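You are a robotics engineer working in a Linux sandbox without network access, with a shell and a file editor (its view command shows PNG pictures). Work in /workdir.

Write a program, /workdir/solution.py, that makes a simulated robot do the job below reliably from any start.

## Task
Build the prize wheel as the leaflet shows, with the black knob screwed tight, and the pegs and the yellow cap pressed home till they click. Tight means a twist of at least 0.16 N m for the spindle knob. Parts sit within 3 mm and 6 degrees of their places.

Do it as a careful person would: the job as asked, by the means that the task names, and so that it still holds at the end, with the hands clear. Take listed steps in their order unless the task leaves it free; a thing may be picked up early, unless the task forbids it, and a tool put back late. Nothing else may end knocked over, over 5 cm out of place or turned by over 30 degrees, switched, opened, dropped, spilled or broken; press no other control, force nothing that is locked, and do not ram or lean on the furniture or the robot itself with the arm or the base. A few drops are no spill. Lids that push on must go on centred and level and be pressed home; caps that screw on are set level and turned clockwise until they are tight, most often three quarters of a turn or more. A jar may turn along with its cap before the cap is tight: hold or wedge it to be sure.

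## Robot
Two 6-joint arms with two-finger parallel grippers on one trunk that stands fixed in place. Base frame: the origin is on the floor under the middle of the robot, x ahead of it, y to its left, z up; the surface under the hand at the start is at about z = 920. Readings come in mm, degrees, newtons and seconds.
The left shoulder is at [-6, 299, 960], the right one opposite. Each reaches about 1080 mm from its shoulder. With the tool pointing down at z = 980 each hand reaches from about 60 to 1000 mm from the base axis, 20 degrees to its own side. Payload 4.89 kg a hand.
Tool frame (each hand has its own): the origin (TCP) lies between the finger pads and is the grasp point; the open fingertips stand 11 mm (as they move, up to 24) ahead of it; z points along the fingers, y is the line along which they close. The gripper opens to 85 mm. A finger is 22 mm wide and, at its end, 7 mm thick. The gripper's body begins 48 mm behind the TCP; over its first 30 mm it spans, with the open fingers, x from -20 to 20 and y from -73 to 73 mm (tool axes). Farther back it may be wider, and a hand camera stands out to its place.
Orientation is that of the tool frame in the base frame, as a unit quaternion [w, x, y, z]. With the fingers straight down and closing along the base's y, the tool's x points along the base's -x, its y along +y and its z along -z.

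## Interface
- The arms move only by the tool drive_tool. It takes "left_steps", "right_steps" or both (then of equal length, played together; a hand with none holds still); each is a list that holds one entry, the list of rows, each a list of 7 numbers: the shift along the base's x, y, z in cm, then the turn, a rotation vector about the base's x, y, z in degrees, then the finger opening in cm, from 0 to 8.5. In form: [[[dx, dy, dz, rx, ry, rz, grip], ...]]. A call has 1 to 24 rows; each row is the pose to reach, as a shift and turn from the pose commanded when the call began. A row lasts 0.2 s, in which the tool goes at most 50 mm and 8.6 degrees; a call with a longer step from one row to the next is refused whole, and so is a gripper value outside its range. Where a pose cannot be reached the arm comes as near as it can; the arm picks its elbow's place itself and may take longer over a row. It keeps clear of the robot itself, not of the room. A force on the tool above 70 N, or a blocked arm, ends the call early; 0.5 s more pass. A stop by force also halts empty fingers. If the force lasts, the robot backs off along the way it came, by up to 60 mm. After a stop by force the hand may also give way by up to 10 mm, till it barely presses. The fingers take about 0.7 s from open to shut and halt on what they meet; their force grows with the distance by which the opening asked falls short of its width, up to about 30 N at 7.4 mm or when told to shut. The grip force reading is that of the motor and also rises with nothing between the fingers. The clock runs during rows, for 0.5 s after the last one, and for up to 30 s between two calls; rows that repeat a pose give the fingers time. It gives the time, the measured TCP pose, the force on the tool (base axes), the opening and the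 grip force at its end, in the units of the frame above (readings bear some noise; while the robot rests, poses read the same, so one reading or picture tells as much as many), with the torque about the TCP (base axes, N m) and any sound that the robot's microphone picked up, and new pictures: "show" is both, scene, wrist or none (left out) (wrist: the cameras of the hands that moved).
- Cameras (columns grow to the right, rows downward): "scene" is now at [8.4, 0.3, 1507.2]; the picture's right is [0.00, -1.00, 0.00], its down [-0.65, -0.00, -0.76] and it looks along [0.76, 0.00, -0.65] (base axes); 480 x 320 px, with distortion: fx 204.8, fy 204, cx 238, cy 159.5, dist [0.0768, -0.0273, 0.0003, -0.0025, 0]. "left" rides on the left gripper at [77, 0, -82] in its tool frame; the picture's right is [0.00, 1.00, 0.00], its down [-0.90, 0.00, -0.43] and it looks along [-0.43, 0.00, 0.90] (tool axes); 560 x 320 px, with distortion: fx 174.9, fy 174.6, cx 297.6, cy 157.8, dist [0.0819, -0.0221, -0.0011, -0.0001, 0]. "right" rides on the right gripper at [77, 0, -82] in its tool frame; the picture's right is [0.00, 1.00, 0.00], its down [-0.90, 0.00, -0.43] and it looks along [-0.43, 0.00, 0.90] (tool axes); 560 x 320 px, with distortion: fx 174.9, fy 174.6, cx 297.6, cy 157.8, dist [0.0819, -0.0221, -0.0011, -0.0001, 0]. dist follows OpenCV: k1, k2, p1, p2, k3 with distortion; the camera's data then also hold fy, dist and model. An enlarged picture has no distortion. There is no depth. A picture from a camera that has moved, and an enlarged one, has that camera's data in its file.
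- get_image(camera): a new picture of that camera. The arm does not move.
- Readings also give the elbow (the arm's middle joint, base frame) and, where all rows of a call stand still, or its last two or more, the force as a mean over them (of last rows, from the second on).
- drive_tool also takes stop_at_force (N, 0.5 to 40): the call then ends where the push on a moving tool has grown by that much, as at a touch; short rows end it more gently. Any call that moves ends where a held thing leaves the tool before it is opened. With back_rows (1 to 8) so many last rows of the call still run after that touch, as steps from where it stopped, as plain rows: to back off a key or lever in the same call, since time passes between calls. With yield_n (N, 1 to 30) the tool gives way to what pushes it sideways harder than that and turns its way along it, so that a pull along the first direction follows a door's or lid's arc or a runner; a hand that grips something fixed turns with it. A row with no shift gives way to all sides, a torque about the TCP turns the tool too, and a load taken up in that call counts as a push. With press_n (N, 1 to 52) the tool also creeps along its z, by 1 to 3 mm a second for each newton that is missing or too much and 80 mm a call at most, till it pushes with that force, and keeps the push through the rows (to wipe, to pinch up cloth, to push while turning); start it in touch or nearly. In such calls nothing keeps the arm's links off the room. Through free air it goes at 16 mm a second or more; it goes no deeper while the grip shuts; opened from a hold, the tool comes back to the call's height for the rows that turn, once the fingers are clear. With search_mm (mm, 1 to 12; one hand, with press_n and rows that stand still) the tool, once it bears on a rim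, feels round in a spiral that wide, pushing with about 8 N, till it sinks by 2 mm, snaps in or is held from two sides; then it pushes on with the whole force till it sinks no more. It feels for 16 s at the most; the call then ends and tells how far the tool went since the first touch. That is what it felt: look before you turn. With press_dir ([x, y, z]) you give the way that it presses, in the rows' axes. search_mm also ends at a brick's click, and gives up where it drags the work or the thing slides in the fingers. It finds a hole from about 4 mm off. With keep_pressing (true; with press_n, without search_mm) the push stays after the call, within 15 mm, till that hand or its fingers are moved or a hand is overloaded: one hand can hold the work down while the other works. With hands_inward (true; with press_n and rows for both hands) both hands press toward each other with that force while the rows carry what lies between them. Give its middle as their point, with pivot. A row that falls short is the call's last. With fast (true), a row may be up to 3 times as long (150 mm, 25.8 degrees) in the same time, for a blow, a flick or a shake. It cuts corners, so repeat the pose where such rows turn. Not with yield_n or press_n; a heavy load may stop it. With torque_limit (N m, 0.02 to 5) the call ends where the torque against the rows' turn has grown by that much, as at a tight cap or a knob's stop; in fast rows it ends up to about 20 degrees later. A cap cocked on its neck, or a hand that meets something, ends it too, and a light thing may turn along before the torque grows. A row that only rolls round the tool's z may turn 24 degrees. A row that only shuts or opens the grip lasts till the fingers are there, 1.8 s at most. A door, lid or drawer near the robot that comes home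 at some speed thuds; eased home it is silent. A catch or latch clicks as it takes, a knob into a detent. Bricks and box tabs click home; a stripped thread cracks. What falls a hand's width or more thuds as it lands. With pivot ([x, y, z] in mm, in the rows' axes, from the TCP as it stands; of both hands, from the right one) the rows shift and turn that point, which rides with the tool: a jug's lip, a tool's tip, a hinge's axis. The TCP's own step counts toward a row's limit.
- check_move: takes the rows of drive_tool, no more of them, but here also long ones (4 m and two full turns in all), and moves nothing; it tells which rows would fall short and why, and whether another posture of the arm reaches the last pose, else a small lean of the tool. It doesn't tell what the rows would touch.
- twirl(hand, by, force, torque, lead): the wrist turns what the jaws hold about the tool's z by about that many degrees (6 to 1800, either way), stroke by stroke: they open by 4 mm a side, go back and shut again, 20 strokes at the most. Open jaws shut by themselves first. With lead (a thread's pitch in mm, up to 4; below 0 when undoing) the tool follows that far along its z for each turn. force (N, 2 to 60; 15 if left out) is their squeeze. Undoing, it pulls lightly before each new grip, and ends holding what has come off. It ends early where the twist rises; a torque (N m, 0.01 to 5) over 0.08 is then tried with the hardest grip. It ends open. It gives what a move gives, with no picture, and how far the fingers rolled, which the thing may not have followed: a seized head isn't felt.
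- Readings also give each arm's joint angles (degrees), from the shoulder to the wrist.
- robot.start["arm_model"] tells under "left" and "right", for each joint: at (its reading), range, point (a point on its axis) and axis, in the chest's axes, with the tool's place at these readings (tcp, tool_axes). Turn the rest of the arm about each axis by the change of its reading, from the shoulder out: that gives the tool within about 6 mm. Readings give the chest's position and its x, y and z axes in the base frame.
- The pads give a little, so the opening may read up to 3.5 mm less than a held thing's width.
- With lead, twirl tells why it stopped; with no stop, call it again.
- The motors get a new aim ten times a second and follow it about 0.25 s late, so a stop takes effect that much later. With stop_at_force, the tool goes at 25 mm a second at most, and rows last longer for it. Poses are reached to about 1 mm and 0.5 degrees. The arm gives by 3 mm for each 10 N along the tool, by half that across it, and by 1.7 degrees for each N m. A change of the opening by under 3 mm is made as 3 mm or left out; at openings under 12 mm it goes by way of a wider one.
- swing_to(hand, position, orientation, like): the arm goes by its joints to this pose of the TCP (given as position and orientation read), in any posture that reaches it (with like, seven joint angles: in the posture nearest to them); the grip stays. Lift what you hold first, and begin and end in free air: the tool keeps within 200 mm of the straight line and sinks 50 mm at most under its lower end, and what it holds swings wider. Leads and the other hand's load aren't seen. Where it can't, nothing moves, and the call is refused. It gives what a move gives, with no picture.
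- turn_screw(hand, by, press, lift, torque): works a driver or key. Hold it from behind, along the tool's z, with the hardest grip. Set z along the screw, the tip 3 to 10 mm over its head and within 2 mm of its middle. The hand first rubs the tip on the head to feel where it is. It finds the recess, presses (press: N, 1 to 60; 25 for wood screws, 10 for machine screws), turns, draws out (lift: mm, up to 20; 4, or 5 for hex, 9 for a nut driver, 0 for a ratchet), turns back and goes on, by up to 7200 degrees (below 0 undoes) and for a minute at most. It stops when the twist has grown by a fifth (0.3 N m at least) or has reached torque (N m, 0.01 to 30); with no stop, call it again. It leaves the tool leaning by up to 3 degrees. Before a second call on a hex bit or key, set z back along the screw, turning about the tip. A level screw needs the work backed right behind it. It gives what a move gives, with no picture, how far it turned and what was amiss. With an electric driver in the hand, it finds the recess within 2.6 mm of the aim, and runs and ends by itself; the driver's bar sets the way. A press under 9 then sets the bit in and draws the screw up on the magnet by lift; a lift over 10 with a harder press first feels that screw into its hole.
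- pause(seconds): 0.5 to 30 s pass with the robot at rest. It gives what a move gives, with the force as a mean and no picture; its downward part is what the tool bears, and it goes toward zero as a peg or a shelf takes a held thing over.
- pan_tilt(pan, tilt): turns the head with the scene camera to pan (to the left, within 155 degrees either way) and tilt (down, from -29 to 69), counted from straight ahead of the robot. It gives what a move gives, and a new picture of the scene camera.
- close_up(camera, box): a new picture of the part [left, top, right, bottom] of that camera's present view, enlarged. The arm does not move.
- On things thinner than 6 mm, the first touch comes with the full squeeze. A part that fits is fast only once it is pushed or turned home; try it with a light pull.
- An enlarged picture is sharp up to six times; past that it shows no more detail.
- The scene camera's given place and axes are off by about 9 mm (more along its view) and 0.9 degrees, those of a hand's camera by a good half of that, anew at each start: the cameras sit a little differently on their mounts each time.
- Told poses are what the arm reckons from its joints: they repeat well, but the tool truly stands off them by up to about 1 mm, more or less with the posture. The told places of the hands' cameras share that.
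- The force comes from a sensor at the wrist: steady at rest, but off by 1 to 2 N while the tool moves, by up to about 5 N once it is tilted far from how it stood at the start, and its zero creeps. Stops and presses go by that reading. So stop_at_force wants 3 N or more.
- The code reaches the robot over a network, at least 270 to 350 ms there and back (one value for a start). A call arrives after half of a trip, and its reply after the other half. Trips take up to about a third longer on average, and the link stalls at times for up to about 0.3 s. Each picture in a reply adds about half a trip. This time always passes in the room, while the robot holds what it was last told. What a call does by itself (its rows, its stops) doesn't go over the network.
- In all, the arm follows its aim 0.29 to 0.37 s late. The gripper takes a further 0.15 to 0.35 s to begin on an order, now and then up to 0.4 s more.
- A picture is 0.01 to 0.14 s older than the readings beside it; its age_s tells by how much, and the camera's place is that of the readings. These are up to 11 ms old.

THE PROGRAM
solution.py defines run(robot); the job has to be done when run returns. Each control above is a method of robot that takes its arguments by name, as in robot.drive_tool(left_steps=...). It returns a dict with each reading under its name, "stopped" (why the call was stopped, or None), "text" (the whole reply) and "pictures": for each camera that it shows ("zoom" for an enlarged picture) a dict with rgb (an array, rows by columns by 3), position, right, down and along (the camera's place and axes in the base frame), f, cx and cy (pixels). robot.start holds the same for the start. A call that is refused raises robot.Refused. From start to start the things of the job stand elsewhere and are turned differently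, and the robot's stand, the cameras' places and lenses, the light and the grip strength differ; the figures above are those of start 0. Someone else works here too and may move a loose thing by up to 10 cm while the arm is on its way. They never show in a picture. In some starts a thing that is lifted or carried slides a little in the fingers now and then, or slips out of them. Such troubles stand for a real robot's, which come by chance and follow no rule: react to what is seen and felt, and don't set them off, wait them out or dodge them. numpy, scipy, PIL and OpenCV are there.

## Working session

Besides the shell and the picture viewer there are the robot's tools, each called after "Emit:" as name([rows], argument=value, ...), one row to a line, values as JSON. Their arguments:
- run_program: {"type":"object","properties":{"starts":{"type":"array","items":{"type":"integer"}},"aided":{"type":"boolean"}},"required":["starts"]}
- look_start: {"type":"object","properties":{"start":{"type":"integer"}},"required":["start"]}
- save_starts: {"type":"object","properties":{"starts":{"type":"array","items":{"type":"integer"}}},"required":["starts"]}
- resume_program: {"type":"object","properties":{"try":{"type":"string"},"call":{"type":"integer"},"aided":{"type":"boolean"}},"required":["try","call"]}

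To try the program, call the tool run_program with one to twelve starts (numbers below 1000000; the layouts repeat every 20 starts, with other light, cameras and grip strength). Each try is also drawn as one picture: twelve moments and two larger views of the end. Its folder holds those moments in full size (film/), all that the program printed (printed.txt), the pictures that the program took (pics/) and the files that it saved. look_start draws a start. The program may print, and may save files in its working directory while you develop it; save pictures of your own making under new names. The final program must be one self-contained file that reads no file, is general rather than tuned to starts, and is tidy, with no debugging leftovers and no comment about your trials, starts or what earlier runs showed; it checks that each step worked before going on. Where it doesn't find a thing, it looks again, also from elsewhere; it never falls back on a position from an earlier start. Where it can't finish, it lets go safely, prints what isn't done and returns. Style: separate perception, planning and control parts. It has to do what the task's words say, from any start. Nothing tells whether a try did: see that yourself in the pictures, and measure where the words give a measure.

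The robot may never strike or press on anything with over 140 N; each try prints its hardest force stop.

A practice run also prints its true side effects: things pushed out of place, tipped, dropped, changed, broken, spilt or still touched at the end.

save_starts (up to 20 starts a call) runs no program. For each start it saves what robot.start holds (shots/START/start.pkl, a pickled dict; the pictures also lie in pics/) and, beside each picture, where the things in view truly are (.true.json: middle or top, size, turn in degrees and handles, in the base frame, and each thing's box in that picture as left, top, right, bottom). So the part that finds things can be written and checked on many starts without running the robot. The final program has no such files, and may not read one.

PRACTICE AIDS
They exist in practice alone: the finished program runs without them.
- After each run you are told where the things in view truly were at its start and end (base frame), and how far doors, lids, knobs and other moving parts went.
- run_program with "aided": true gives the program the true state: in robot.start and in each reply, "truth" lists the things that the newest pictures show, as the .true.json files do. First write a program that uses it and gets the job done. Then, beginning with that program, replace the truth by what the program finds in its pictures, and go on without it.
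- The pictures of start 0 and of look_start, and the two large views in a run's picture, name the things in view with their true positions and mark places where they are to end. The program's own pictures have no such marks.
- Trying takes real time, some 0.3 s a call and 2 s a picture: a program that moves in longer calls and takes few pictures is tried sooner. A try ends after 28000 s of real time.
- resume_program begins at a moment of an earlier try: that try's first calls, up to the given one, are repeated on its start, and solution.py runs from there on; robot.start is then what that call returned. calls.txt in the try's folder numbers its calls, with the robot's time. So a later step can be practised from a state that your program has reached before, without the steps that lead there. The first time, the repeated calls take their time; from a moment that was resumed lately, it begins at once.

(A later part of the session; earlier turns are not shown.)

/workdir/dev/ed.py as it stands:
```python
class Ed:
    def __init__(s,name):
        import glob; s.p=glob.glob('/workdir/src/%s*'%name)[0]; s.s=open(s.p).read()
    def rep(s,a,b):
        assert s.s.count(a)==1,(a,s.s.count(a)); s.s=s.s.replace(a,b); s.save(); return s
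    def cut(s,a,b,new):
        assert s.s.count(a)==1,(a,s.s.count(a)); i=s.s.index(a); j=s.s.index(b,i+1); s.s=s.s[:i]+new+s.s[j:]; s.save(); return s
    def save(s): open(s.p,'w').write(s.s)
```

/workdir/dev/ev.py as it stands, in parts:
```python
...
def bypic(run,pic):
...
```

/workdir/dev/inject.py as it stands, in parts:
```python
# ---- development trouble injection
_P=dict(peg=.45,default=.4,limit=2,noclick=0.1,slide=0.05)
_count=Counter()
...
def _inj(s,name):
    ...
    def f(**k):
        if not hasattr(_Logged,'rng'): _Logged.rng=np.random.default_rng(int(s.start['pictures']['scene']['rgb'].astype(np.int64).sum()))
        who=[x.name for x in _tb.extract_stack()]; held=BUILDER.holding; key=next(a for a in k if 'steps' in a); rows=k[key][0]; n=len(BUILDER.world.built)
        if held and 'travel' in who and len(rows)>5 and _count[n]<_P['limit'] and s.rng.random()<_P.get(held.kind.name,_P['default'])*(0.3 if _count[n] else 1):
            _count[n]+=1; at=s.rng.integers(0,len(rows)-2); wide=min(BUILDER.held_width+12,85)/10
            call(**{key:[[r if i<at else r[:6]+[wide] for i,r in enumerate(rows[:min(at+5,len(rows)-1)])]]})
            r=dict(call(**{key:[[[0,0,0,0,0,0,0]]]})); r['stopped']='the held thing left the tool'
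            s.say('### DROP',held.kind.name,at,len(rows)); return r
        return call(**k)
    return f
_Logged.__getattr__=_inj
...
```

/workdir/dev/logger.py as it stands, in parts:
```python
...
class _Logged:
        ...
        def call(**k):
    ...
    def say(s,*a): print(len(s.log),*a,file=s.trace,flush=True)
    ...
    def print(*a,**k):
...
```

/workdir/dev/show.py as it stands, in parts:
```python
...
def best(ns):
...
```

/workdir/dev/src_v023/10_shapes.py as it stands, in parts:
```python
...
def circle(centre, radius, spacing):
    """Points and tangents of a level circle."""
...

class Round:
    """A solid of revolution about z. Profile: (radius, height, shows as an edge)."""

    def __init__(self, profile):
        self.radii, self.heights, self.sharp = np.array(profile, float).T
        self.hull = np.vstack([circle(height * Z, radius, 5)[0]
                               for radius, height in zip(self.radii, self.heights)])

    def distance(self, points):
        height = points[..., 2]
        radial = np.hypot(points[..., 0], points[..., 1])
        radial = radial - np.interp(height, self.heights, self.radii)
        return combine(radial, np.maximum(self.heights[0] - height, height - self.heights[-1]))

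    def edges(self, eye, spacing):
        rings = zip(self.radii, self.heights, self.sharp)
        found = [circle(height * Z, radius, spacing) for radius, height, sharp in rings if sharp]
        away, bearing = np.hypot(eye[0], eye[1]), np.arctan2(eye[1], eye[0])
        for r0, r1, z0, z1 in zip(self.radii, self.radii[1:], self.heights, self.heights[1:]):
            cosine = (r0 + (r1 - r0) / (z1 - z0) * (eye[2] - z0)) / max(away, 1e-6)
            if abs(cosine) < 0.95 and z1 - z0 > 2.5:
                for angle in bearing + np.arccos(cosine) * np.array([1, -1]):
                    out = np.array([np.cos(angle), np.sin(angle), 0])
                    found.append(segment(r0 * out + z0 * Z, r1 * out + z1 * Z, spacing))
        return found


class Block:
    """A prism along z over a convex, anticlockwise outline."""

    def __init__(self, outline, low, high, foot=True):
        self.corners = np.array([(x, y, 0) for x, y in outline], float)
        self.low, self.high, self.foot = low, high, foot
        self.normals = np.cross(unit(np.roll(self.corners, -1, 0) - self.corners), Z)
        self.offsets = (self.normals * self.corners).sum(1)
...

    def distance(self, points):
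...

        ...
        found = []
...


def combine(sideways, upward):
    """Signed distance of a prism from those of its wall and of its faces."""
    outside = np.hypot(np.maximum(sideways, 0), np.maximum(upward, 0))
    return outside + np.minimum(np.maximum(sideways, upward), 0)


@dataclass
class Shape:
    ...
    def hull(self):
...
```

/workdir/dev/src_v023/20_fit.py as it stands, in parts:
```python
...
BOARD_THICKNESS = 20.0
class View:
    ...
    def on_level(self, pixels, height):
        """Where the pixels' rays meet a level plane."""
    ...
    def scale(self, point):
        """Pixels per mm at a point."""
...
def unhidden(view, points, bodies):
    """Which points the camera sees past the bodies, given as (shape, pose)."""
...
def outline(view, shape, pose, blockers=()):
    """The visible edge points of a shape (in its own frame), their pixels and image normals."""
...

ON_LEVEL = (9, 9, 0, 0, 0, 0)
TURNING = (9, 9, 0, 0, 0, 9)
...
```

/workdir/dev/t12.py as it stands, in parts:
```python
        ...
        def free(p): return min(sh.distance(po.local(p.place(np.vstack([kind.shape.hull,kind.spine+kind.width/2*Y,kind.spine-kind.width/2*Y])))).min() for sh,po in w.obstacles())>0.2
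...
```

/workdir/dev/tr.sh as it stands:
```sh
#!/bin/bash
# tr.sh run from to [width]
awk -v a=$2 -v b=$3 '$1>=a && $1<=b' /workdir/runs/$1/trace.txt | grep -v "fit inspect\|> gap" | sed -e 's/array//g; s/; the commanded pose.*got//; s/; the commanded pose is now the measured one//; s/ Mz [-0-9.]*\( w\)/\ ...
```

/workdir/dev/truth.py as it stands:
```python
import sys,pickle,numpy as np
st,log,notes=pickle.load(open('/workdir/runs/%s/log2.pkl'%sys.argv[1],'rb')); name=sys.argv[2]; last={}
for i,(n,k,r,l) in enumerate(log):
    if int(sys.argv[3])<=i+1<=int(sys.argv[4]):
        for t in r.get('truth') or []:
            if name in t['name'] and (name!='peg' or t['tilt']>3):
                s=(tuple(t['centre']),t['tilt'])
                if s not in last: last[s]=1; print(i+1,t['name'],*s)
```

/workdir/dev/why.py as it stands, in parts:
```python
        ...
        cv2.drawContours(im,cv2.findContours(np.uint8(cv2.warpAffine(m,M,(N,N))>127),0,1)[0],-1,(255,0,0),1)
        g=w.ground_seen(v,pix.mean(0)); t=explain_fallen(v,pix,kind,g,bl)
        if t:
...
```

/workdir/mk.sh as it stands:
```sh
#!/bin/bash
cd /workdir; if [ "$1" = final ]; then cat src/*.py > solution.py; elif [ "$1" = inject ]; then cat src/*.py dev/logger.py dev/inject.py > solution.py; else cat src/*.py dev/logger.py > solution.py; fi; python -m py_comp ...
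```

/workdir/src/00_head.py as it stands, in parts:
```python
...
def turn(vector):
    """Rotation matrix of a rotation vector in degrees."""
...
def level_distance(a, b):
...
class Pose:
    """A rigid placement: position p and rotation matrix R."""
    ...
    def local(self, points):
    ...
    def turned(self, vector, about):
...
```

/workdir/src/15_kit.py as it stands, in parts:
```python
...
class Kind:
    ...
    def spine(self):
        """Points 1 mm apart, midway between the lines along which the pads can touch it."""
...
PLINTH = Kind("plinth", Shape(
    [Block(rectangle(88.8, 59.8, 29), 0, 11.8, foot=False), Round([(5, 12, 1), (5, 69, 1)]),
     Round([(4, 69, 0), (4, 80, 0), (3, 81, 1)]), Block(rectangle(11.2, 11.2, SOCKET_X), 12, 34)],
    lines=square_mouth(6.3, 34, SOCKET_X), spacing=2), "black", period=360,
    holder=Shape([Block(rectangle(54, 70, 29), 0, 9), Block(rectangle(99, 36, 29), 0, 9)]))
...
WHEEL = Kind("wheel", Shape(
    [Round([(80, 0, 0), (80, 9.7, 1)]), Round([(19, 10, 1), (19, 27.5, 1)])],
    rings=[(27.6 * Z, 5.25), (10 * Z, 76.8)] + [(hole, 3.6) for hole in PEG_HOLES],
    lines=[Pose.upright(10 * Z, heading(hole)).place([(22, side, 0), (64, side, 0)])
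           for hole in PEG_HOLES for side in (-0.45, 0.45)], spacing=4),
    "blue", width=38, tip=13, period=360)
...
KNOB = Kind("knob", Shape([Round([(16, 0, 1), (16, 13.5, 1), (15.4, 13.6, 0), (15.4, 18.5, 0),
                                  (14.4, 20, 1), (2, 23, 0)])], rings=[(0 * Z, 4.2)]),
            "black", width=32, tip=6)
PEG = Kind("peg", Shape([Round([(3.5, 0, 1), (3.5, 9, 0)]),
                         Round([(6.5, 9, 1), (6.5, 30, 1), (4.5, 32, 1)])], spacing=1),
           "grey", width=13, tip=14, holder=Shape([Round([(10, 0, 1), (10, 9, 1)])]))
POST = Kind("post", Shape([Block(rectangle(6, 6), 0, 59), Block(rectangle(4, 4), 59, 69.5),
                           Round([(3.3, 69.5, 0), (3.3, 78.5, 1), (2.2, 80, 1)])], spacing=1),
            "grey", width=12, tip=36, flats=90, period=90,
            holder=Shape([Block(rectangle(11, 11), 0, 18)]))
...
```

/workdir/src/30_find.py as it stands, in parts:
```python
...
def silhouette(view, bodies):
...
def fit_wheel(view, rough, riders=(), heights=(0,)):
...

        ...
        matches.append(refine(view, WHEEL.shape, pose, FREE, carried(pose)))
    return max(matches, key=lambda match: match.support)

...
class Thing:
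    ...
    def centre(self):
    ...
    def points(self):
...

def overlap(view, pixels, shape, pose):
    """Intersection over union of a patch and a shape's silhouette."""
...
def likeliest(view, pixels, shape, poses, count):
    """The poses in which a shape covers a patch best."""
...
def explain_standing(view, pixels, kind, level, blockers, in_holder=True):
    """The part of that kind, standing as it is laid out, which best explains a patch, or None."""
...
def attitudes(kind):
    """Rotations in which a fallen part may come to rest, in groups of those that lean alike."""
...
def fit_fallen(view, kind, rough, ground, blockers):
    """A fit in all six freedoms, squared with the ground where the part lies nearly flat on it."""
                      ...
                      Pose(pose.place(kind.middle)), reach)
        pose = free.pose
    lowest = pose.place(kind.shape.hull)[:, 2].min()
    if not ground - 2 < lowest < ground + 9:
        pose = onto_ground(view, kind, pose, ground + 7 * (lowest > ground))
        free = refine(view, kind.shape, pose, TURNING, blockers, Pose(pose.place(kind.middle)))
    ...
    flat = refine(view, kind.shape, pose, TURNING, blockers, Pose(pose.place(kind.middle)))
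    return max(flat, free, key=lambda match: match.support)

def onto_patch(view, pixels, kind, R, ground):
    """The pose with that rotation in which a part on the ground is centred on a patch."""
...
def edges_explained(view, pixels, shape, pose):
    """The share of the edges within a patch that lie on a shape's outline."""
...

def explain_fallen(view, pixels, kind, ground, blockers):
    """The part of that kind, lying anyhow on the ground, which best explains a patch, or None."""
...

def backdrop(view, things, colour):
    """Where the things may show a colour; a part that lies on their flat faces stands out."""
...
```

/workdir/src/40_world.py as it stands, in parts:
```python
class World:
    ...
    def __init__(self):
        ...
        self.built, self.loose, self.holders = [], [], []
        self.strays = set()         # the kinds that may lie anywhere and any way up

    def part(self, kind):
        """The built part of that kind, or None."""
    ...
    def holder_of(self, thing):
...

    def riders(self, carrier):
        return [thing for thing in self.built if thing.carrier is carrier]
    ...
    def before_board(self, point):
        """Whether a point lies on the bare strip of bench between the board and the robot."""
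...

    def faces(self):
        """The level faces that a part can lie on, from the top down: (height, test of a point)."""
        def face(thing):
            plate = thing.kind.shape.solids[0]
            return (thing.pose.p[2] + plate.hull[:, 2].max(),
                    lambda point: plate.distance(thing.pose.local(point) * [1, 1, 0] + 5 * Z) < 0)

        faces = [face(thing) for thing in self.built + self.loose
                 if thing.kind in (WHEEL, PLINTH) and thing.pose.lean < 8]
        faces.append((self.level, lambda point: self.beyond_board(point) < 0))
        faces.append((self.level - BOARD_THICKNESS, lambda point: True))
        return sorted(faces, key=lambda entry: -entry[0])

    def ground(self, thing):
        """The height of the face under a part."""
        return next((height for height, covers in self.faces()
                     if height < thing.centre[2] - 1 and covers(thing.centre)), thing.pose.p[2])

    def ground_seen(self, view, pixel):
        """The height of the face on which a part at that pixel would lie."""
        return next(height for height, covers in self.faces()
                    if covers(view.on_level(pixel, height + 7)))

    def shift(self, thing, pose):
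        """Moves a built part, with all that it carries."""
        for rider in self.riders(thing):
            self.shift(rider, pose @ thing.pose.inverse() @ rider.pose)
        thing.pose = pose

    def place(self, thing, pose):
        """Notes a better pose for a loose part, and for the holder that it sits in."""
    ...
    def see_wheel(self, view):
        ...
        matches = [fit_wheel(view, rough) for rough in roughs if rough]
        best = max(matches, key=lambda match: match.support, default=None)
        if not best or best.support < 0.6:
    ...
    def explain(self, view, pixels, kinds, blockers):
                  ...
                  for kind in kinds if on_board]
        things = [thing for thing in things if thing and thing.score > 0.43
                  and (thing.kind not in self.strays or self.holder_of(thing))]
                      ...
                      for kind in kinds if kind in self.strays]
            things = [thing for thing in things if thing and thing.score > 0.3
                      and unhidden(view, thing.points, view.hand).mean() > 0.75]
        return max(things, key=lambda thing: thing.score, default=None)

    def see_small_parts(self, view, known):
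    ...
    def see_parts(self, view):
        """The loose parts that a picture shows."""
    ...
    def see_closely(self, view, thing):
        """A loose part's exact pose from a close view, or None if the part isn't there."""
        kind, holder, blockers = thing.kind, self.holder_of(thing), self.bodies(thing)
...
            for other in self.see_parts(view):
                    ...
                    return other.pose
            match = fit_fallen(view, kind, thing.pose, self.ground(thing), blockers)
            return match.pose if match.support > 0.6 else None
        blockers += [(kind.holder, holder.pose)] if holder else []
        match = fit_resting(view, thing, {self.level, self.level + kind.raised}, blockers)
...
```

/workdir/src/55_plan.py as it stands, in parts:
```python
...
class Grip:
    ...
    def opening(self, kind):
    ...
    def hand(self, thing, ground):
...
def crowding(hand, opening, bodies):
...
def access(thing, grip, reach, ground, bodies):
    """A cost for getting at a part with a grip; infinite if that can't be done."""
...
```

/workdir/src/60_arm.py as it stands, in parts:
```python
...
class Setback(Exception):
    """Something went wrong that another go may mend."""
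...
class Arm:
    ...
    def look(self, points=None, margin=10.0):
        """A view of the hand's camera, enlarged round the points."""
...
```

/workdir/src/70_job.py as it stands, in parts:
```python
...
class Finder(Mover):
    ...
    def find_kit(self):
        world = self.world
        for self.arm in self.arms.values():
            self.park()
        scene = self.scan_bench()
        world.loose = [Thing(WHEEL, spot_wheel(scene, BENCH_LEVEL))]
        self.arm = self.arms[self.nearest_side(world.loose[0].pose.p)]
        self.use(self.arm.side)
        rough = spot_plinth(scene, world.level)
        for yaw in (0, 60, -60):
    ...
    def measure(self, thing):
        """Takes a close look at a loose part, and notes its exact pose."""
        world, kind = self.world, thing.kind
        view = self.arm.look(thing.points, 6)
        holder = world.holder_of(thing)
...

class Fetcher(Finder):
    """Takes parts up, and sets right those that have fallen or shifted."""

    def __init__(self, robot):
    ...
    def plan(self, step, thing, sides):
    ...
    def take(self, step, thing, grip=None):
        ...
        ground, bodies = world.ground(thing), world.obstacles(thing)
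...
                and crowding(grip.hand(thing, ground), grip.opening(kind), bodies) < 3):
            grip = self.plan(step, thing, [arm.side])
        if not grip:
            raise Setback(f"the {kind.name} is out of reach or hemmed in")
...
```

View /workdir/a.png

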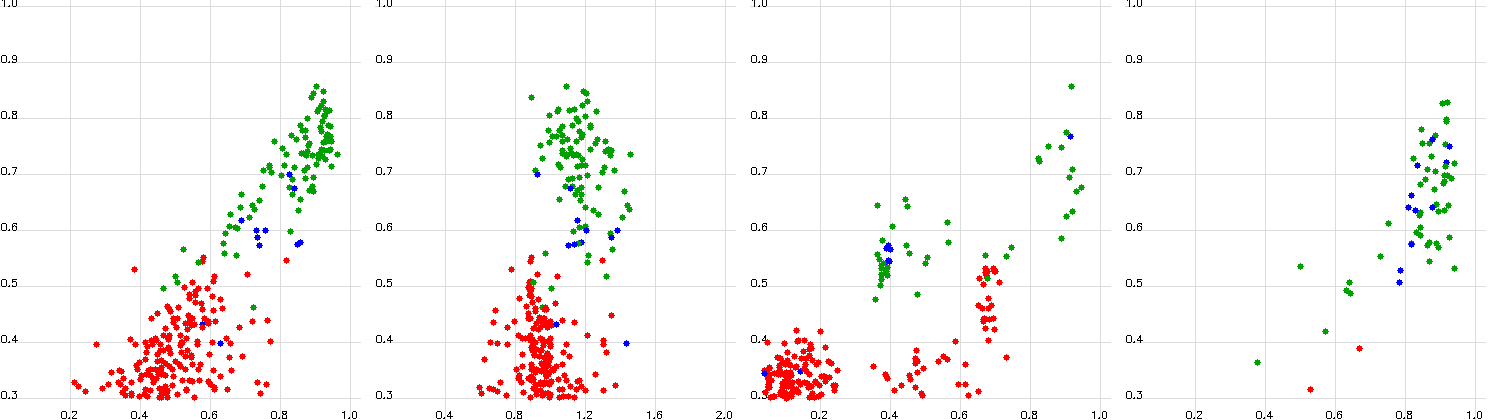

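```bash
cd /workdir/dev; python - <<'EOF'
from ed import Ed
e=Ed('30')
e.cut('def explain_fallen(','def backdrop','''def end_for_end(kind, pose):
    """The pose of a lying part, turned round so that its thickest stretch stays in place."""
    return pose.turned(180 * Z, pose.place(kind.spine.mean(0)))


def explain_fallen(view, pixels, kind, ground, blockers):
    """The part of that kind, lying anyhow on the ground, which best explains a patch, or None."""
    def judged(rough):
        match = fit_fallen(view, kind, rough, ground, blockers)
        likeness = (2 * overlap(view, pixels, kind.shape, match.pose)
                    + edges_explained(view, pixels, kind.shape, match.pose)) / 3
        odds = 0.8 if kind is KNOB and match.pose.lean > 135 else 1.0
        return Thing(kind, match.pose, match.support * likeness * odds)

    area = len(pixels) / view.scale(view.on_level(pixels.mean(0), ground)) ** 2
    if not 0.15 < area / (kind.width * max(kind.height, kind.width)) < 4:
        return None
    things = []
    for group in attitudes(kind):
        poses = [onto_patch(view, pixels, kind, R, ground) for R in group]
        things += map(judged, likeliest(view, pixels, kind.shape, poses, 3))
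    if things and kind in (PEG, POST):
        things.append(judged(end_for_end(kind, clearest(things).pose)))
    if kind is POST:
        things.append(explain_standing(view, pixels, kind, ground, blockers, in_holder=False))
    return clearest(things)


''')
e.rep('''def overlap(view, pixels''','''def clearest(things):
    return max(filter(None, things), key=lambda thing: thing.score, default=None)


def overlap(view, pixels''')
e.rep('''        pose = free.pose
    lowest''','''        pose = free.pose
    if kind.two_sided and pose.lean > 90:
        free.pose = pose = pose @ Pose(kind.height * Z, turn(180 * X))
    lowest''')
e=Ed('40')
e.rep('''            things = [thing for thing in things if thing and thing.score > 0.3
                      and unhidden(view, thing.points, view.hand).mean() > 0.75]
        return max(things, key=lambda thing: thing.score, default=None)
''','''            things = [thing for thing in things if thing and self.is_credible(thing)
                      and unhidden(view, thing.points, view.hand).mean() > 0.75]
        return clearest(things)

    def is_credible(self, thing):
        """Much else is grey, so a fallen grey part has to show clearly; the more so a second time."""
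        doubts = sum(other.kind is thing.kind and level_distance(other.centre, thing.centre) < 15
                     for other in self.ruled_out)
        return thing.score > (0.53 if thing.kind.colour == "grey" else 0.4) + 0.05 * doubts
''')
e.rep('''may lie anywhere and any way up
''','''may lie anywhere and any way up
        self.ruled_out = []         # what seemed to be a part, until it was seen from close by
''')
e.rep('''            match = fit_fallen(view, kind, thing.pose, self.ground(thing), blockers)
            return match.pose if match.support > 0.6 else None
''','''            match = best_match(fit_fallen(view, kind, pose, self.ground(thing), blockers)
                               for pose in (thing.pose, end_for_end(kind, thing.pose)))
            return match.pose if match.support > 0.6 else None
''')
Ed('20').rep('''ON_LEVEL = (9''','''def best_match(matches):
    return max(matches, key=lambda match: match.support, default=None)


ON_LEVEL = (9''')
import glob
for p in glob.glob('/workdir/src/[34]*.py'):
    s=open(p).read()
    t=s.replace('max(matches, key=lambda match: match.support)','best_match(matches)').replace('max(flat, free, key=lambda match: match.support)','best_match([flat, free])').replace('max(matches, key=lambda match: match.support, default=None)','best_match(matches)')
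    if t!=s: open(p,'w').write(t)
e=Ed('70')
e.cut('''        world, kind = self.world, thing.kind
        view = self.arm.look(thing.points, 6)''','''

class Fetcher''','''        world = self.world
        pose = world.see_closely(self.arm.look(thing.points, 6), thing)
        if not pose:
            world.loose.remove(thing)
            world.ruled_out.append(thing)
            raise Setback(f"the {thing.kind.name} is not where it was")
        world.place(thing, pose)
''')
EOF
python why.py post 42:155:717,94,987:55 42:151:717,94,987:55 42:160:717,94,987:55 42:166:717,94,987:55 45:163:669,-44,980:55 45:165:669,-44,980:55 45:173:691,-105,946:55 45:186:669,-44,980:55;  cp ../a.png ../b.png; python why.py peg 40:61:596,10,988 40:110:522,3,927 40:183:522,3,927 42:127:612,196,946 45:87:624,-175,947 45:65:601,-189,956 43:118:549,-188,949 42:68:654,-122,948 40:185:522,3,927 45:137:446,-36,927;python -c "
import cv2,numpy as np
cv2.imwrite('../a.png',cv2.resize(np.vstack([cv2.imread('../%s.png'%n) for n in 'ba']),None,fx=.75,fy=.75,interpolation=cv2.INTER_AREA))"
```

```text
42 155 g980 [ 1 -1 -1] l90 sc0.72 ov0.83 ee0.82
42 151 g950 [ 9 -2  3] l0 sc0.35 ov0.15 ee0.28 | g980 [ 0 -1  0] l89 sc0.60 ov0.52 ee0.91
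42 160 g981 [ 0 -1  1] l89 sc0.45 ov0.49 ee0.63
42 166 g980 [ 0 -1 -1] l90 sc0.81 ov0.85 ee0.95
45 163 g940 [3 7 0] l0 sc0.54 ov0.39 ee0.83
45 165 g939 [ 22 -61 -34] l89 sc0.51 ov0.66 ee0.72
45 173 g939 [ 1 -2  0] l89 sc0.53 ov0.70 ee0.70
45 186 g940 [3 7 0] l0 sc0.55 ov0.40 ee0.81
40 61 g981 [0 0 0] l90 sc0.69 ov0.71 ee0.87
40 110 g938 [18 18 23] l57 sc0.32 ov0.49 ee0.80
40 183 g940 [11  3 24] l56 sc0.48 ov0.71 ee0.30
42 127 g938 [ 0 -1  2] l101 sc0.78 ov0.92 ee0.83
45 87 g939 [ 0  1 -1] l89 sc0.78 ov0.88 ee0.81
45 65 g939 [-1  2  0] l180 sc0.72 ov0.78 ee0.90
43 118 g938 [0 0 0] l58 sc0.55 ov0.82 ee0.95
42 68 g938 [0 0 0] l68 sc0.52 ov0.61 ee0.90
40 185 g938 [14 23 18] l90 sc0.30 ov0.41 ee0.46
45 137 g919 [ 5  4 -1] l90 sc0.61 ov0.73 ee0.89
```

View /workdir/a.png

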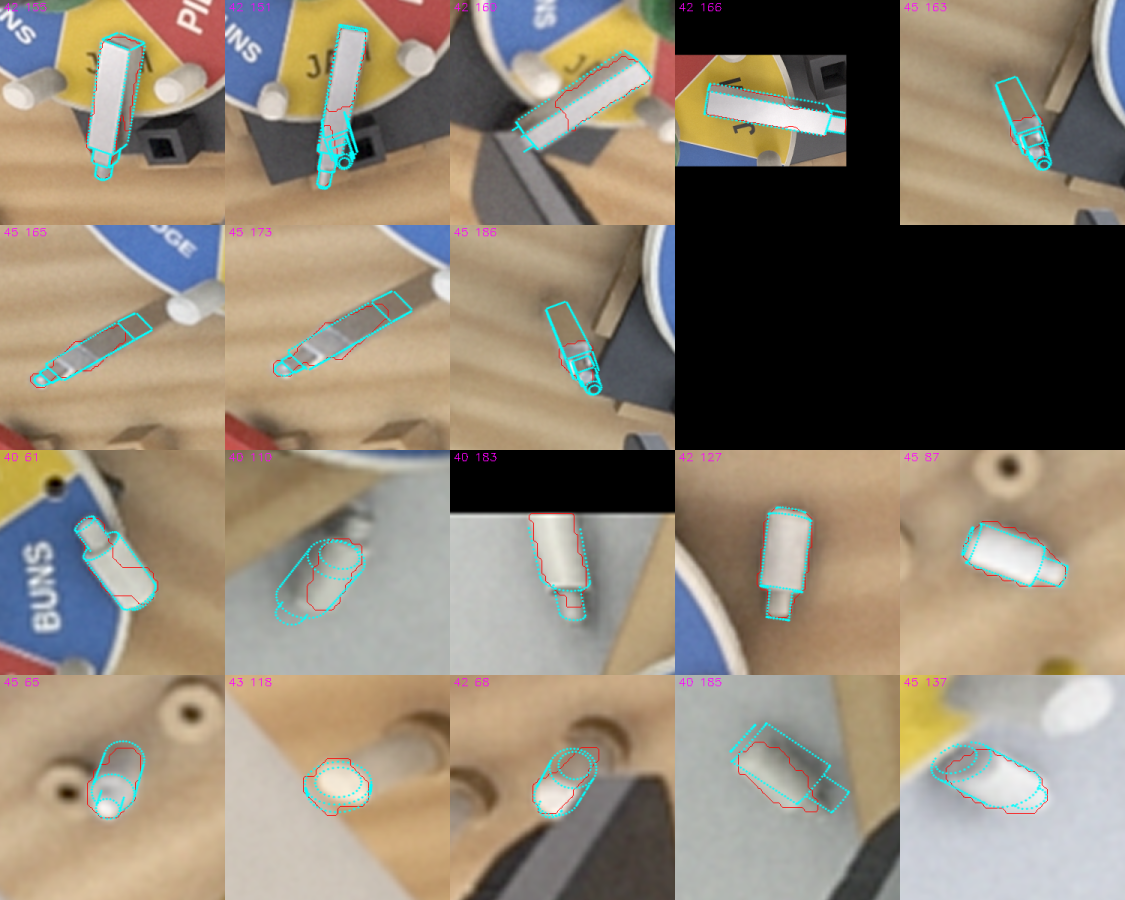

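```bash
cd /workdir/dev; python - <<'EOF'
from ev import *
for r,pic,c in [('40',61,(596,10,988)),('42',127,(612,196,946)),('45',87,(624,-175,947)),('45',65,(601,-189,956)),('45',137,(446,-36,927))]:
    s,w,v,p=bypic('023_start'+r,pic); c=np.array(c,float)
    print(r,pic,'near:',[(t.kind.name,t.centre.round(),round(t.pose.lean),round(t.score,2),t.set_down) for t in w.see_parts(v) if level_distance(t.centre,c)<45], [(t.kind.name,t.centre.round()) for t in w.loose if t.set_down])
EOF
```

```text
40 61 near: [('post', array([608.,  -7., 980.]), 0, 0.55, False), ('post', array([592.,   6., 980.]), 0, 0.43, False)] []
42 127 near: [('post', array([607., 197., 979.]), 0, 0.48, False)] []
45 87 near: [('post', array([ 594., -158.,  980.]), 0, 0.46, False)] []
45 65 near: [('post', array([ 581., -160.,  980.]), 0, 0.5, False)] []
45 137 near: [] []
```

```bash
cd /workdir/dev; python - <<'EOF'
from ed import Ed
e=Ed('40')
e.cut('    def faces(self):','    def shift(self','''    def faces(self):
        """The level faces that a part can lie on, from the top down.

        Each is its height and a function that tells how far a point lies outside its outline.
        """
        def face(thing):
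            plate = thing.kind.shape.solids[0]
            return (thing.pose.p[2] + plate.hull[:, 2].max(),
                    lambda point: plate.sideways(thing.pose.local(point)))

        faces = [face(thing) for thing in self.built + self.loose
                 if thing.kind in (WHEEL, PLINTH) and thing.pose.lean < 8]
        faces.append((self.level, self.beyond_board))
        faces.append((self.level - BOARD_THICKNESS, lambda point: -np.inf))
        return sorted(faces, key=lambda entry: -entry[0])

    def ground(self, thing):
        """The height of the face under a part."""
        return next((height for height, outside in self.faces()
                     if height < thing.centre[2] - 1 and outside(thing.centre) < 0), thing.pose.p[2])

    def grounds_seen(self, view, pixel):
        """The heights of the faces on which a part at that pixel may lie."""
        for height, outside in self.faces():
            if outside(view.on_level(pixel, height + 7)) < 3:
                yield height
            if outside(view.on_level(pixel, height)) < -15:
                return

''')
e.cut('''        things = [thing for thing in things if thing and thing.score > 0.43''','''    def is_credible''','''        best = clearest(thing for thing in things if thing and thing.score > 0.43
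                        and (thing.kind not in self.strays or self.holder_of(thing)))
        if (best and best.score > 0.6) or not (on_board or self.before_board(spot)):
            return best
        things = [explain_fallen(view, pixels, kind, ground, blockers) for kind in kinds
                  if kind in self.strays for ground in self.grounds_seen(view, pixels.mean(0))]
        return clearest([best] + [thing for thing in things if thing and self.is_credible(thing)
                                  and unhidden(view, thing.points, view.hand).mean() > 0.75])

''')
e=Ed('10')
e.rep('''    def distance(self, points):
        height = points[..., 2]
        radial = np.hypot(points[..., 0], points[..., 1])
        radial = radial - np.interp(height, self.heights, self.radii)
        return combine(radial, np.maximum(self.heights[0] - height, height - self.heights[-1]))
''','''    def sideways(self, points):
        radius = np.interp(points[..., 2], self.heights, self.radii)
        return np.hypot(points[..., 0], points[..., 1]) - radius
''')
e.rep('''    def distance(self, points):
        height = points[..., 2]
        return combine((points @ self.normals.T - self.offsets).max(-1),
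                       np.maximum(self.low - height, height - self.high))
''','''    def sideways(self, points):
        return (points @ self.normals.T - self.offsets).max(-1)
''')
e.rep('''def combine(sideways, upward):
    """Signed distance of a prism from those of its wall and of its faces."""
    outside = np.hypot(np.maximum(sideways, 0), np.maximum(upward, 0))
    return outside + np.minimum(np.maximum(sideways, upward), 0)


''','')
e.rep('''class Round:
''','''class Solid:
    """A solid between two heights; sideways(points) gives the signed distance from its wall."""

    def distance(self, points):
        wall = self.sideways(points)
        faces = np.maximum(self.low - points[..., 2], points[..., 2] - self.high)
        outside = np.hypot(np.maximum(wall, 0), np.maximum(faces, 0))
        return outside + np.minimum(np.maximum(wall, faces), 0)


class Round(Solid):
''')
e.rep('class Block:','class Block(Solid):')
e.rep('''        self.hull = np.vstack([circle(''','''        self.low, self.high = self.heights[[0, -1]]
        self.hull = np.vstack([circle(''')
Ed('40').rep('plate.hull[:, 2].max()','plate.high')
s=open('why.py').read().replace("g=w.ground_seen(v,pix.mean(0)); t=explain_fallen(v,pix,kind,g,bl)","g=list(w.grounds_seen(v,pix.mean(0))); t=clearest(explain_fallen(v,pix,kind,h,bl) for h in g); g=len(g)"); open('why.py','w').write(s)
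EOF
time python ev.py b3; python evl.py b3 all
```

```text
Still running in the background as job /tmp/bash_jobs.1000/3acf938c9f06 (pid 7904).
```

```bash
cd /workdir/dev; ./tr.sh 023_start44 112 128 170 | grep -v "notice\|fit fit_wheel" ; python truth.py 023_start44 wheel 100 135 | grep painted; grep -h "SETBACK" ../runs/023_start4*/trace.txt | cut -d' ' -f4- | sed 's/the [a-z]* \(plate \)\?/X /' | sort | uniq -c | sort -rn
```

```text
112 fetch/take/set_opening l [650.0, 56.4, 982.7] F [-0.4, 0.0, 0.4] w 37.7 
113 fetch/lift l [650.1, 56.5, 1006.5] F [-0.7, 0.2, -2.0] w 37.7 {'saf': 10.0} 
114 pic 37 left fetch/set_down
114 fit fit_held wheel pic 37 [649.72 52.94 971.11] [-5.8 0.1 6.9] d [-0.56 -0.05 0. ] 0.9
114 fit fit_held wheel pic 37 [649.72 52.94 971.11] [-5.8 0.1 6.9] d [-0.56 -0.05 0. ] 0.9
114 > measure_held False
114 > plan_rest (([649., 149., 975.]), ([-0., 0., -1.]))
115 fetch/set_down/travel l [648.7, 148.7, 988.8] F [0.3, 0.1, -0.5] w 37.7 
116 fetch/set_down/lower l [649.2, 148.5, 974.9] F [-1.0, -0.3, 1.0] w 37.7 {'saf': 6.0} TOUCH 
117 set_down/let_go/set_opening l [649.2, 148.5, 974.9] F [-0.4, 0.1, 0.0] w 49.3 
118 set_down/let_go/lift_clear l [649.1, 148.5, 1071.9] F [-0.4, 0.4, 0.5] w 49.3 
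118 > plan_grip ('wheel', 'l y255 t0 s0 gap7 direct')
119 fetch/approach/travel l [649.6, 148.4, 1019.9] F [0.2, 0.5, 0.4] w 51.9 
120 pic 38 left fetch/approach
120 > fit_wheel (([649.22, 149.06, 939.12]), -84.1, 0.91)
120 > fit_wheel (([649.22, 149.06, 939.12]), 95.9, 0.91)
120 > fit_wheel (([632.29, 152.26, 931.73]), 95.1, 0.36)
120 > fit_wheel (([632.29, 152.26, 931.73]), 95.1, 0.36)
120 > fit_wheel (([632.29, 152.26, 931.73]), 95.1, 0.36)
120 > fit_wheel (([649.21, 149.06, 939.12]), 95.9, 0.92)
121 pic 39 left fetch/approach/measure
121 > fit_wheel (([649.18, 149.06, 939.2 ]), -84.1, 0.92)
121 > fit_wheel (([632.18, 152.17, 931.94]), 95.0, 0.34)
121 > fit_wheel (([649.18, 149.06, 939.21]), 95.9, 0.92)
121 > fit_wheel (([632.18, 152.17, 931.94]), 95.0, 0.34)
121 > fit_wheel (([649.18, 149.06, 939.21]), 95.9, 0.92)
121 > fit_wheel (([649.18, 149.05, 939.2 ]), -84.2, 0.92)
121 > measure ('wheel', ([649.2, 149.1, 953. ]), 'lean', 0, 0)
122 take/reach_for/travel l [649.6, 148.5, 1056.8] F [-0.4, 0.1, -0.1] w 51.9 
123 take/reach_for/travel l [648.7, 147.0, 992.2] F [-0.3, 0.2, 0.9] w 51.9 
124 fetch/take/reach_for l [648.9, 147.0, 992.3] F [-0.2, 0.4, 0.3] w 51.9 {'saf': 5.0} 
125 fetch/take/set_opening l [648.9, 147.1, 992.4] F [-0.7, 0.2, 0.6] w 0.0 
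126 take/let_go/set_opening l [648.9, 147.0, 992.4] F [-0.7, -0.1, 0.9] w 10.7 
127 take/let_go/lift_clear l [648.7, 147.0, 1075.7] F [-0.5, -0.1, -0.5] w 10.7 
127 !!! SETBACK the fingers have missed the wheel
128 survey/look_from/travel l [702.5, 112.1, 1121.1] F [-0.5, 0.5, 0.2] w 85.3 
100 painted wheel (650.0, 54.0, 962.0) 6
113 painted wheel (650.0, 54.0, 986.0) 6
115 painted wheel (649.0, 149.0, 968.0) 0
116 painted wheel (650.0, 149.0, 954.0) 0
     64 X has slipped out of the fingers
     41 X is not where it was
      4 X has slid in the fingers
      2 X is out of reach or hemmed in
      2 X is not home
      1 no peg is to be seen
      1 X have missed the wheel
```

```bash
cd /workdir/dev; cat /tmp/bash_jobs.1000/3acf938c9f06/stdout | cut -c1-140
```

```text
arrow      notice: ok 2 off 0 miss 0 phantom 0 | measure: ok 1 off 0 miss 0 phantom 0 |
bearing    notice: ok 12 off 3 miss 1 phantom 0 | measure: ok 7 off 0 miss 0 phantom 0 |
cap        notice: ok 7 off 5 miss 0 phantom 0 | measure: ok 8 off 0 miss 0 phantom 0 |
hub plate  notice: ok 0 off 0 miss 0 phantom 0 | measure: ok 0 off 0 miss 0 phantom 0 |
knob       notice: ok 32 off 3 miss 0 phantom 0 | measure: ok 15 off 0 miss 0 phantom 0 |
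peg        notice: ok 108 off 11 miss 59 phantom 14 | measure: ok 54 off 0 miss 0 phantom 1 |
post       notice: ok 37 off 7 miss 40 phantom 3 | measure: ok 16 off 0 miss 0 phantom 0 |
wheel      notice: ok 21 off 0 miss 3 phantom 0 | measure: ok 14 off 0 miss 0 phantom 0 |
time mean/max 7.1 30.8
40 peg  522 3 927 t90 ok 6 m110 o116 m177 m178 m181 m183 m185 m188
40 peg  396 102 927 t90 ok 2 o68 o110
40 peg  141 -212 7 t90 ok 0 m79 m80 m86 m87 m106 m110 m116 m117 m119
40 peg  359 39 926 t90 ok 3 o116
40 peg PH 816 -183 956 t180 ok 0 175/0.64 188/0.59
40 peg PH 823 -233 945 t90 ok 0 210/0.55 232*/1.00 236/0.54
41 bearing  656 83 954 t27 ok 4 o19 o24
41 knob  680 -136 956 t86 ok 11 o70 o77
42 wheel  646 156 999 t38 ok 3 m38
42 peg  662 171 987 t90 ok 10 m68 m122
42 peg PH 688 189 945 t90 ok 0 68/0.61 111/0.64
42 peg  667 173 987 t91 ok 4 m111
42 post  757 15 951 t103 ok 2 o145
42 post  717 94 987 t90 ok 6 m153 m156 m160 m163
42 post PH 696 110 957 t90 ok 0 163/0.70
42 cap  716 -50 949 t87 ok 2 o193
42 cap  607 242 948 t87 ok 4 o201 o210
42 cap  604 310 948 t87 ok 2 o206
43 bearing  736 228 950 t5 ok 0 o13
43 knob  582 57 992 t180 ok 2 o41
43 peg PH 540 -211 931 t57 ok 0 84/0.55 118/0.56
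43 peg PH 608 -169 949 t66 ok 0 100/0.64
43 peg  616 -27 946 t90 ok 3 o118
44 bearing  660 -34 961 t0 ok 3 m19
44 wheel  645 22 994 t33 ok 3 m45 m47
44 peg PH 842 -217 962 t42 ok 0 98/0.57
44 peg PH 884 -202 934 t49 ok 0 129/0.58
44 cap  729 -230 949 t0 ok 2 o161
45 peg  601 -189 956 t180 ok 4 m56 m57 o78
45 peg  364 -22 927 t90 ok 4 m105
45 peg PH 872 -281 926 t90 ok 0 87/0.53
45 peg PH 765 -89 956 t180 ok 0 105/0.60 129/0.63
45 peg  446 -36 927 t90 ok 4 o112 o127 o129 o137
45 post  669 -44 980 t0 ok 22 o163 m165 m173 m176 m178 m180 m181 m183 o186
45 post PH 692 -107 946 t90 ok 0 193/0.53 215/0.53
```

```bash
cd /workdir/dev; python - <<'EOF'
from ed import Ed
e=Ed('40')
e.rep('''        if (best and best.score > 0.6) or not (on_board or self.before_board(spot)):
            return best
''','''        settled = silhouette(view, [thing.body for thing in self.loose if self.is_settled(thing)])
        if ((best and best.score > 0.6) or settled[pixels[:, 1], pixels[:, 0]].mean() > 0.5
                or not (on_board or self.before_board(spot))):
            return best
''')
e.rep('''    def riders(self''','''    def is_settled(self, thing):
        """Whether a loose part stands as it was laid out or put down, and has not fallen."""
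        return bool(thing.kind not in self.strays or thing.set_down
                    or (thing.stands and self.holder_of(thing)))

    def riders(self''')
e.rep("if kind in self.strays and not (thing.set_down or holder and thing.stands):","if not self.is_settled(thing):")
e=Ed('70')
e.rep('''        if not (grip and grip.direct and thing.stands
                and crowding(grip.hand(thing, ground), grip.opening(kind), bodies) < 3):
            grip = self.plan(step, thing, [arm.side])
''','''        if not (grip and grip.direct and thing.stands
                and access(thing, grip, arm.reach, ground, bodies) < 7):
            grip = self.plan(step, thing, [arm.side])
''')
s=open('inject.py').read()
s=s.replace("""        return call(**k)
    return f""","""        if held and 'lift' in who and 'fetch' in who and len(rows)>3 and _count[n]<_P['limit'] and s.rng.random()<_P['lift']*(0.3 if _count[n] else 1):
            _count[n]+=1; call(**k); call(**{key:[[[0,0,0,0,0,0,min(BUILDER.held_width+12,85)/10]]]})
            r=dict(call(**{key:[[[0,0,0,0,0,0,0]]]})); r['stopped']='the held thing left the tool'
            s.say('### DROP',held.kind.name,'lift'); return r
        return call(**k)
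    return f""").replace("peg=.45,default=.4,limit=2,noclick=0.1,slide=0.05","peg=.15,default=.25,lift=.2,limit=2,noclick=0.08,slide=0.04")
open('inject.py','w').write(s)
EOF
cd ..; ./mk.sh inject; cp -r src dev/src_v024; cat dev/summ.py | head -40
```

```text
2478 solution.py
"""summ.py runprefix : true end poses against their places, clicks, twists, setbacks"""
import sys,glob,pickle,re,numpy as np
np.set_printoptions(suppress=True,legacy='1.25')
for d in sorted(sum((glob.glob('/workdir/runs/%s*'%a) for a in sys.argv[1:]),[])):
    try: st,log,notes=pickle.load(open(d+'/log2.pkl','rb'))
    except Exception as e: print(d,e); continue
    L=open(d+'/trace.txt').read().split('\n')
    clicks=[re.search(r"press_n': ([\d.]+)",l)[1][:-2] if 'press_n' in l else '?' for l in L if re.search(r'(snap|click)\s*$',l)]
    heard=[(i+1,r['heard']) for i,(n,k,r,last) in enumerate(log) if r.get('heard') and str(r['heard']) not in('snap',)]
    tw=[re.search(r'Mz (\S+)',l)[1] for l in L if 'tighten/roll' in l and 'Mz' in l]
    aims=[]
    for l in L:
        m=re.search(r'fit fit_held (\w+)',l)
        if m: kind=m[1]
        if '> plan_grip' in l: pass
        if '> aim' in l: aims.append(kind[:2])
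    print(d.split('/')[-1],'t',log[-1][3]['t'],'clicks',*clicks,'| Mz',*tw,'| aims',''.join(a[0] for a in aims),'| searches',sum('search_mm' in l for l in L),'| heard',[h for h in heard if h[1]!='thud'])
    ev=[re.sub(r'!!! SETBACK |### |the |has |out of the fingers','',l) for l in L if 'SETBACK' in l or '###' in l]
    ev=[e for i,e in enumerate(ev) if not ('slipped' in e and i and 'DROP' in ev[i-1]) and not ('SOFT' in e and i and 'SOFT' in ev[i-1])]
    if ev: print('    ',' | '.join(ev))
    seen={}
    for n,k,r,last in log:
        for t in r.get('truth') or []:
            if t['name'] in('pointer arrow','pointer cap','pointer post','painted wheel'): seen[t['name']]=t
    if seen: print('    ',*['%s %s tilt %s'%(n.split()[1],t['centre'],t['tilt']) for n,t in seen.items()])
```

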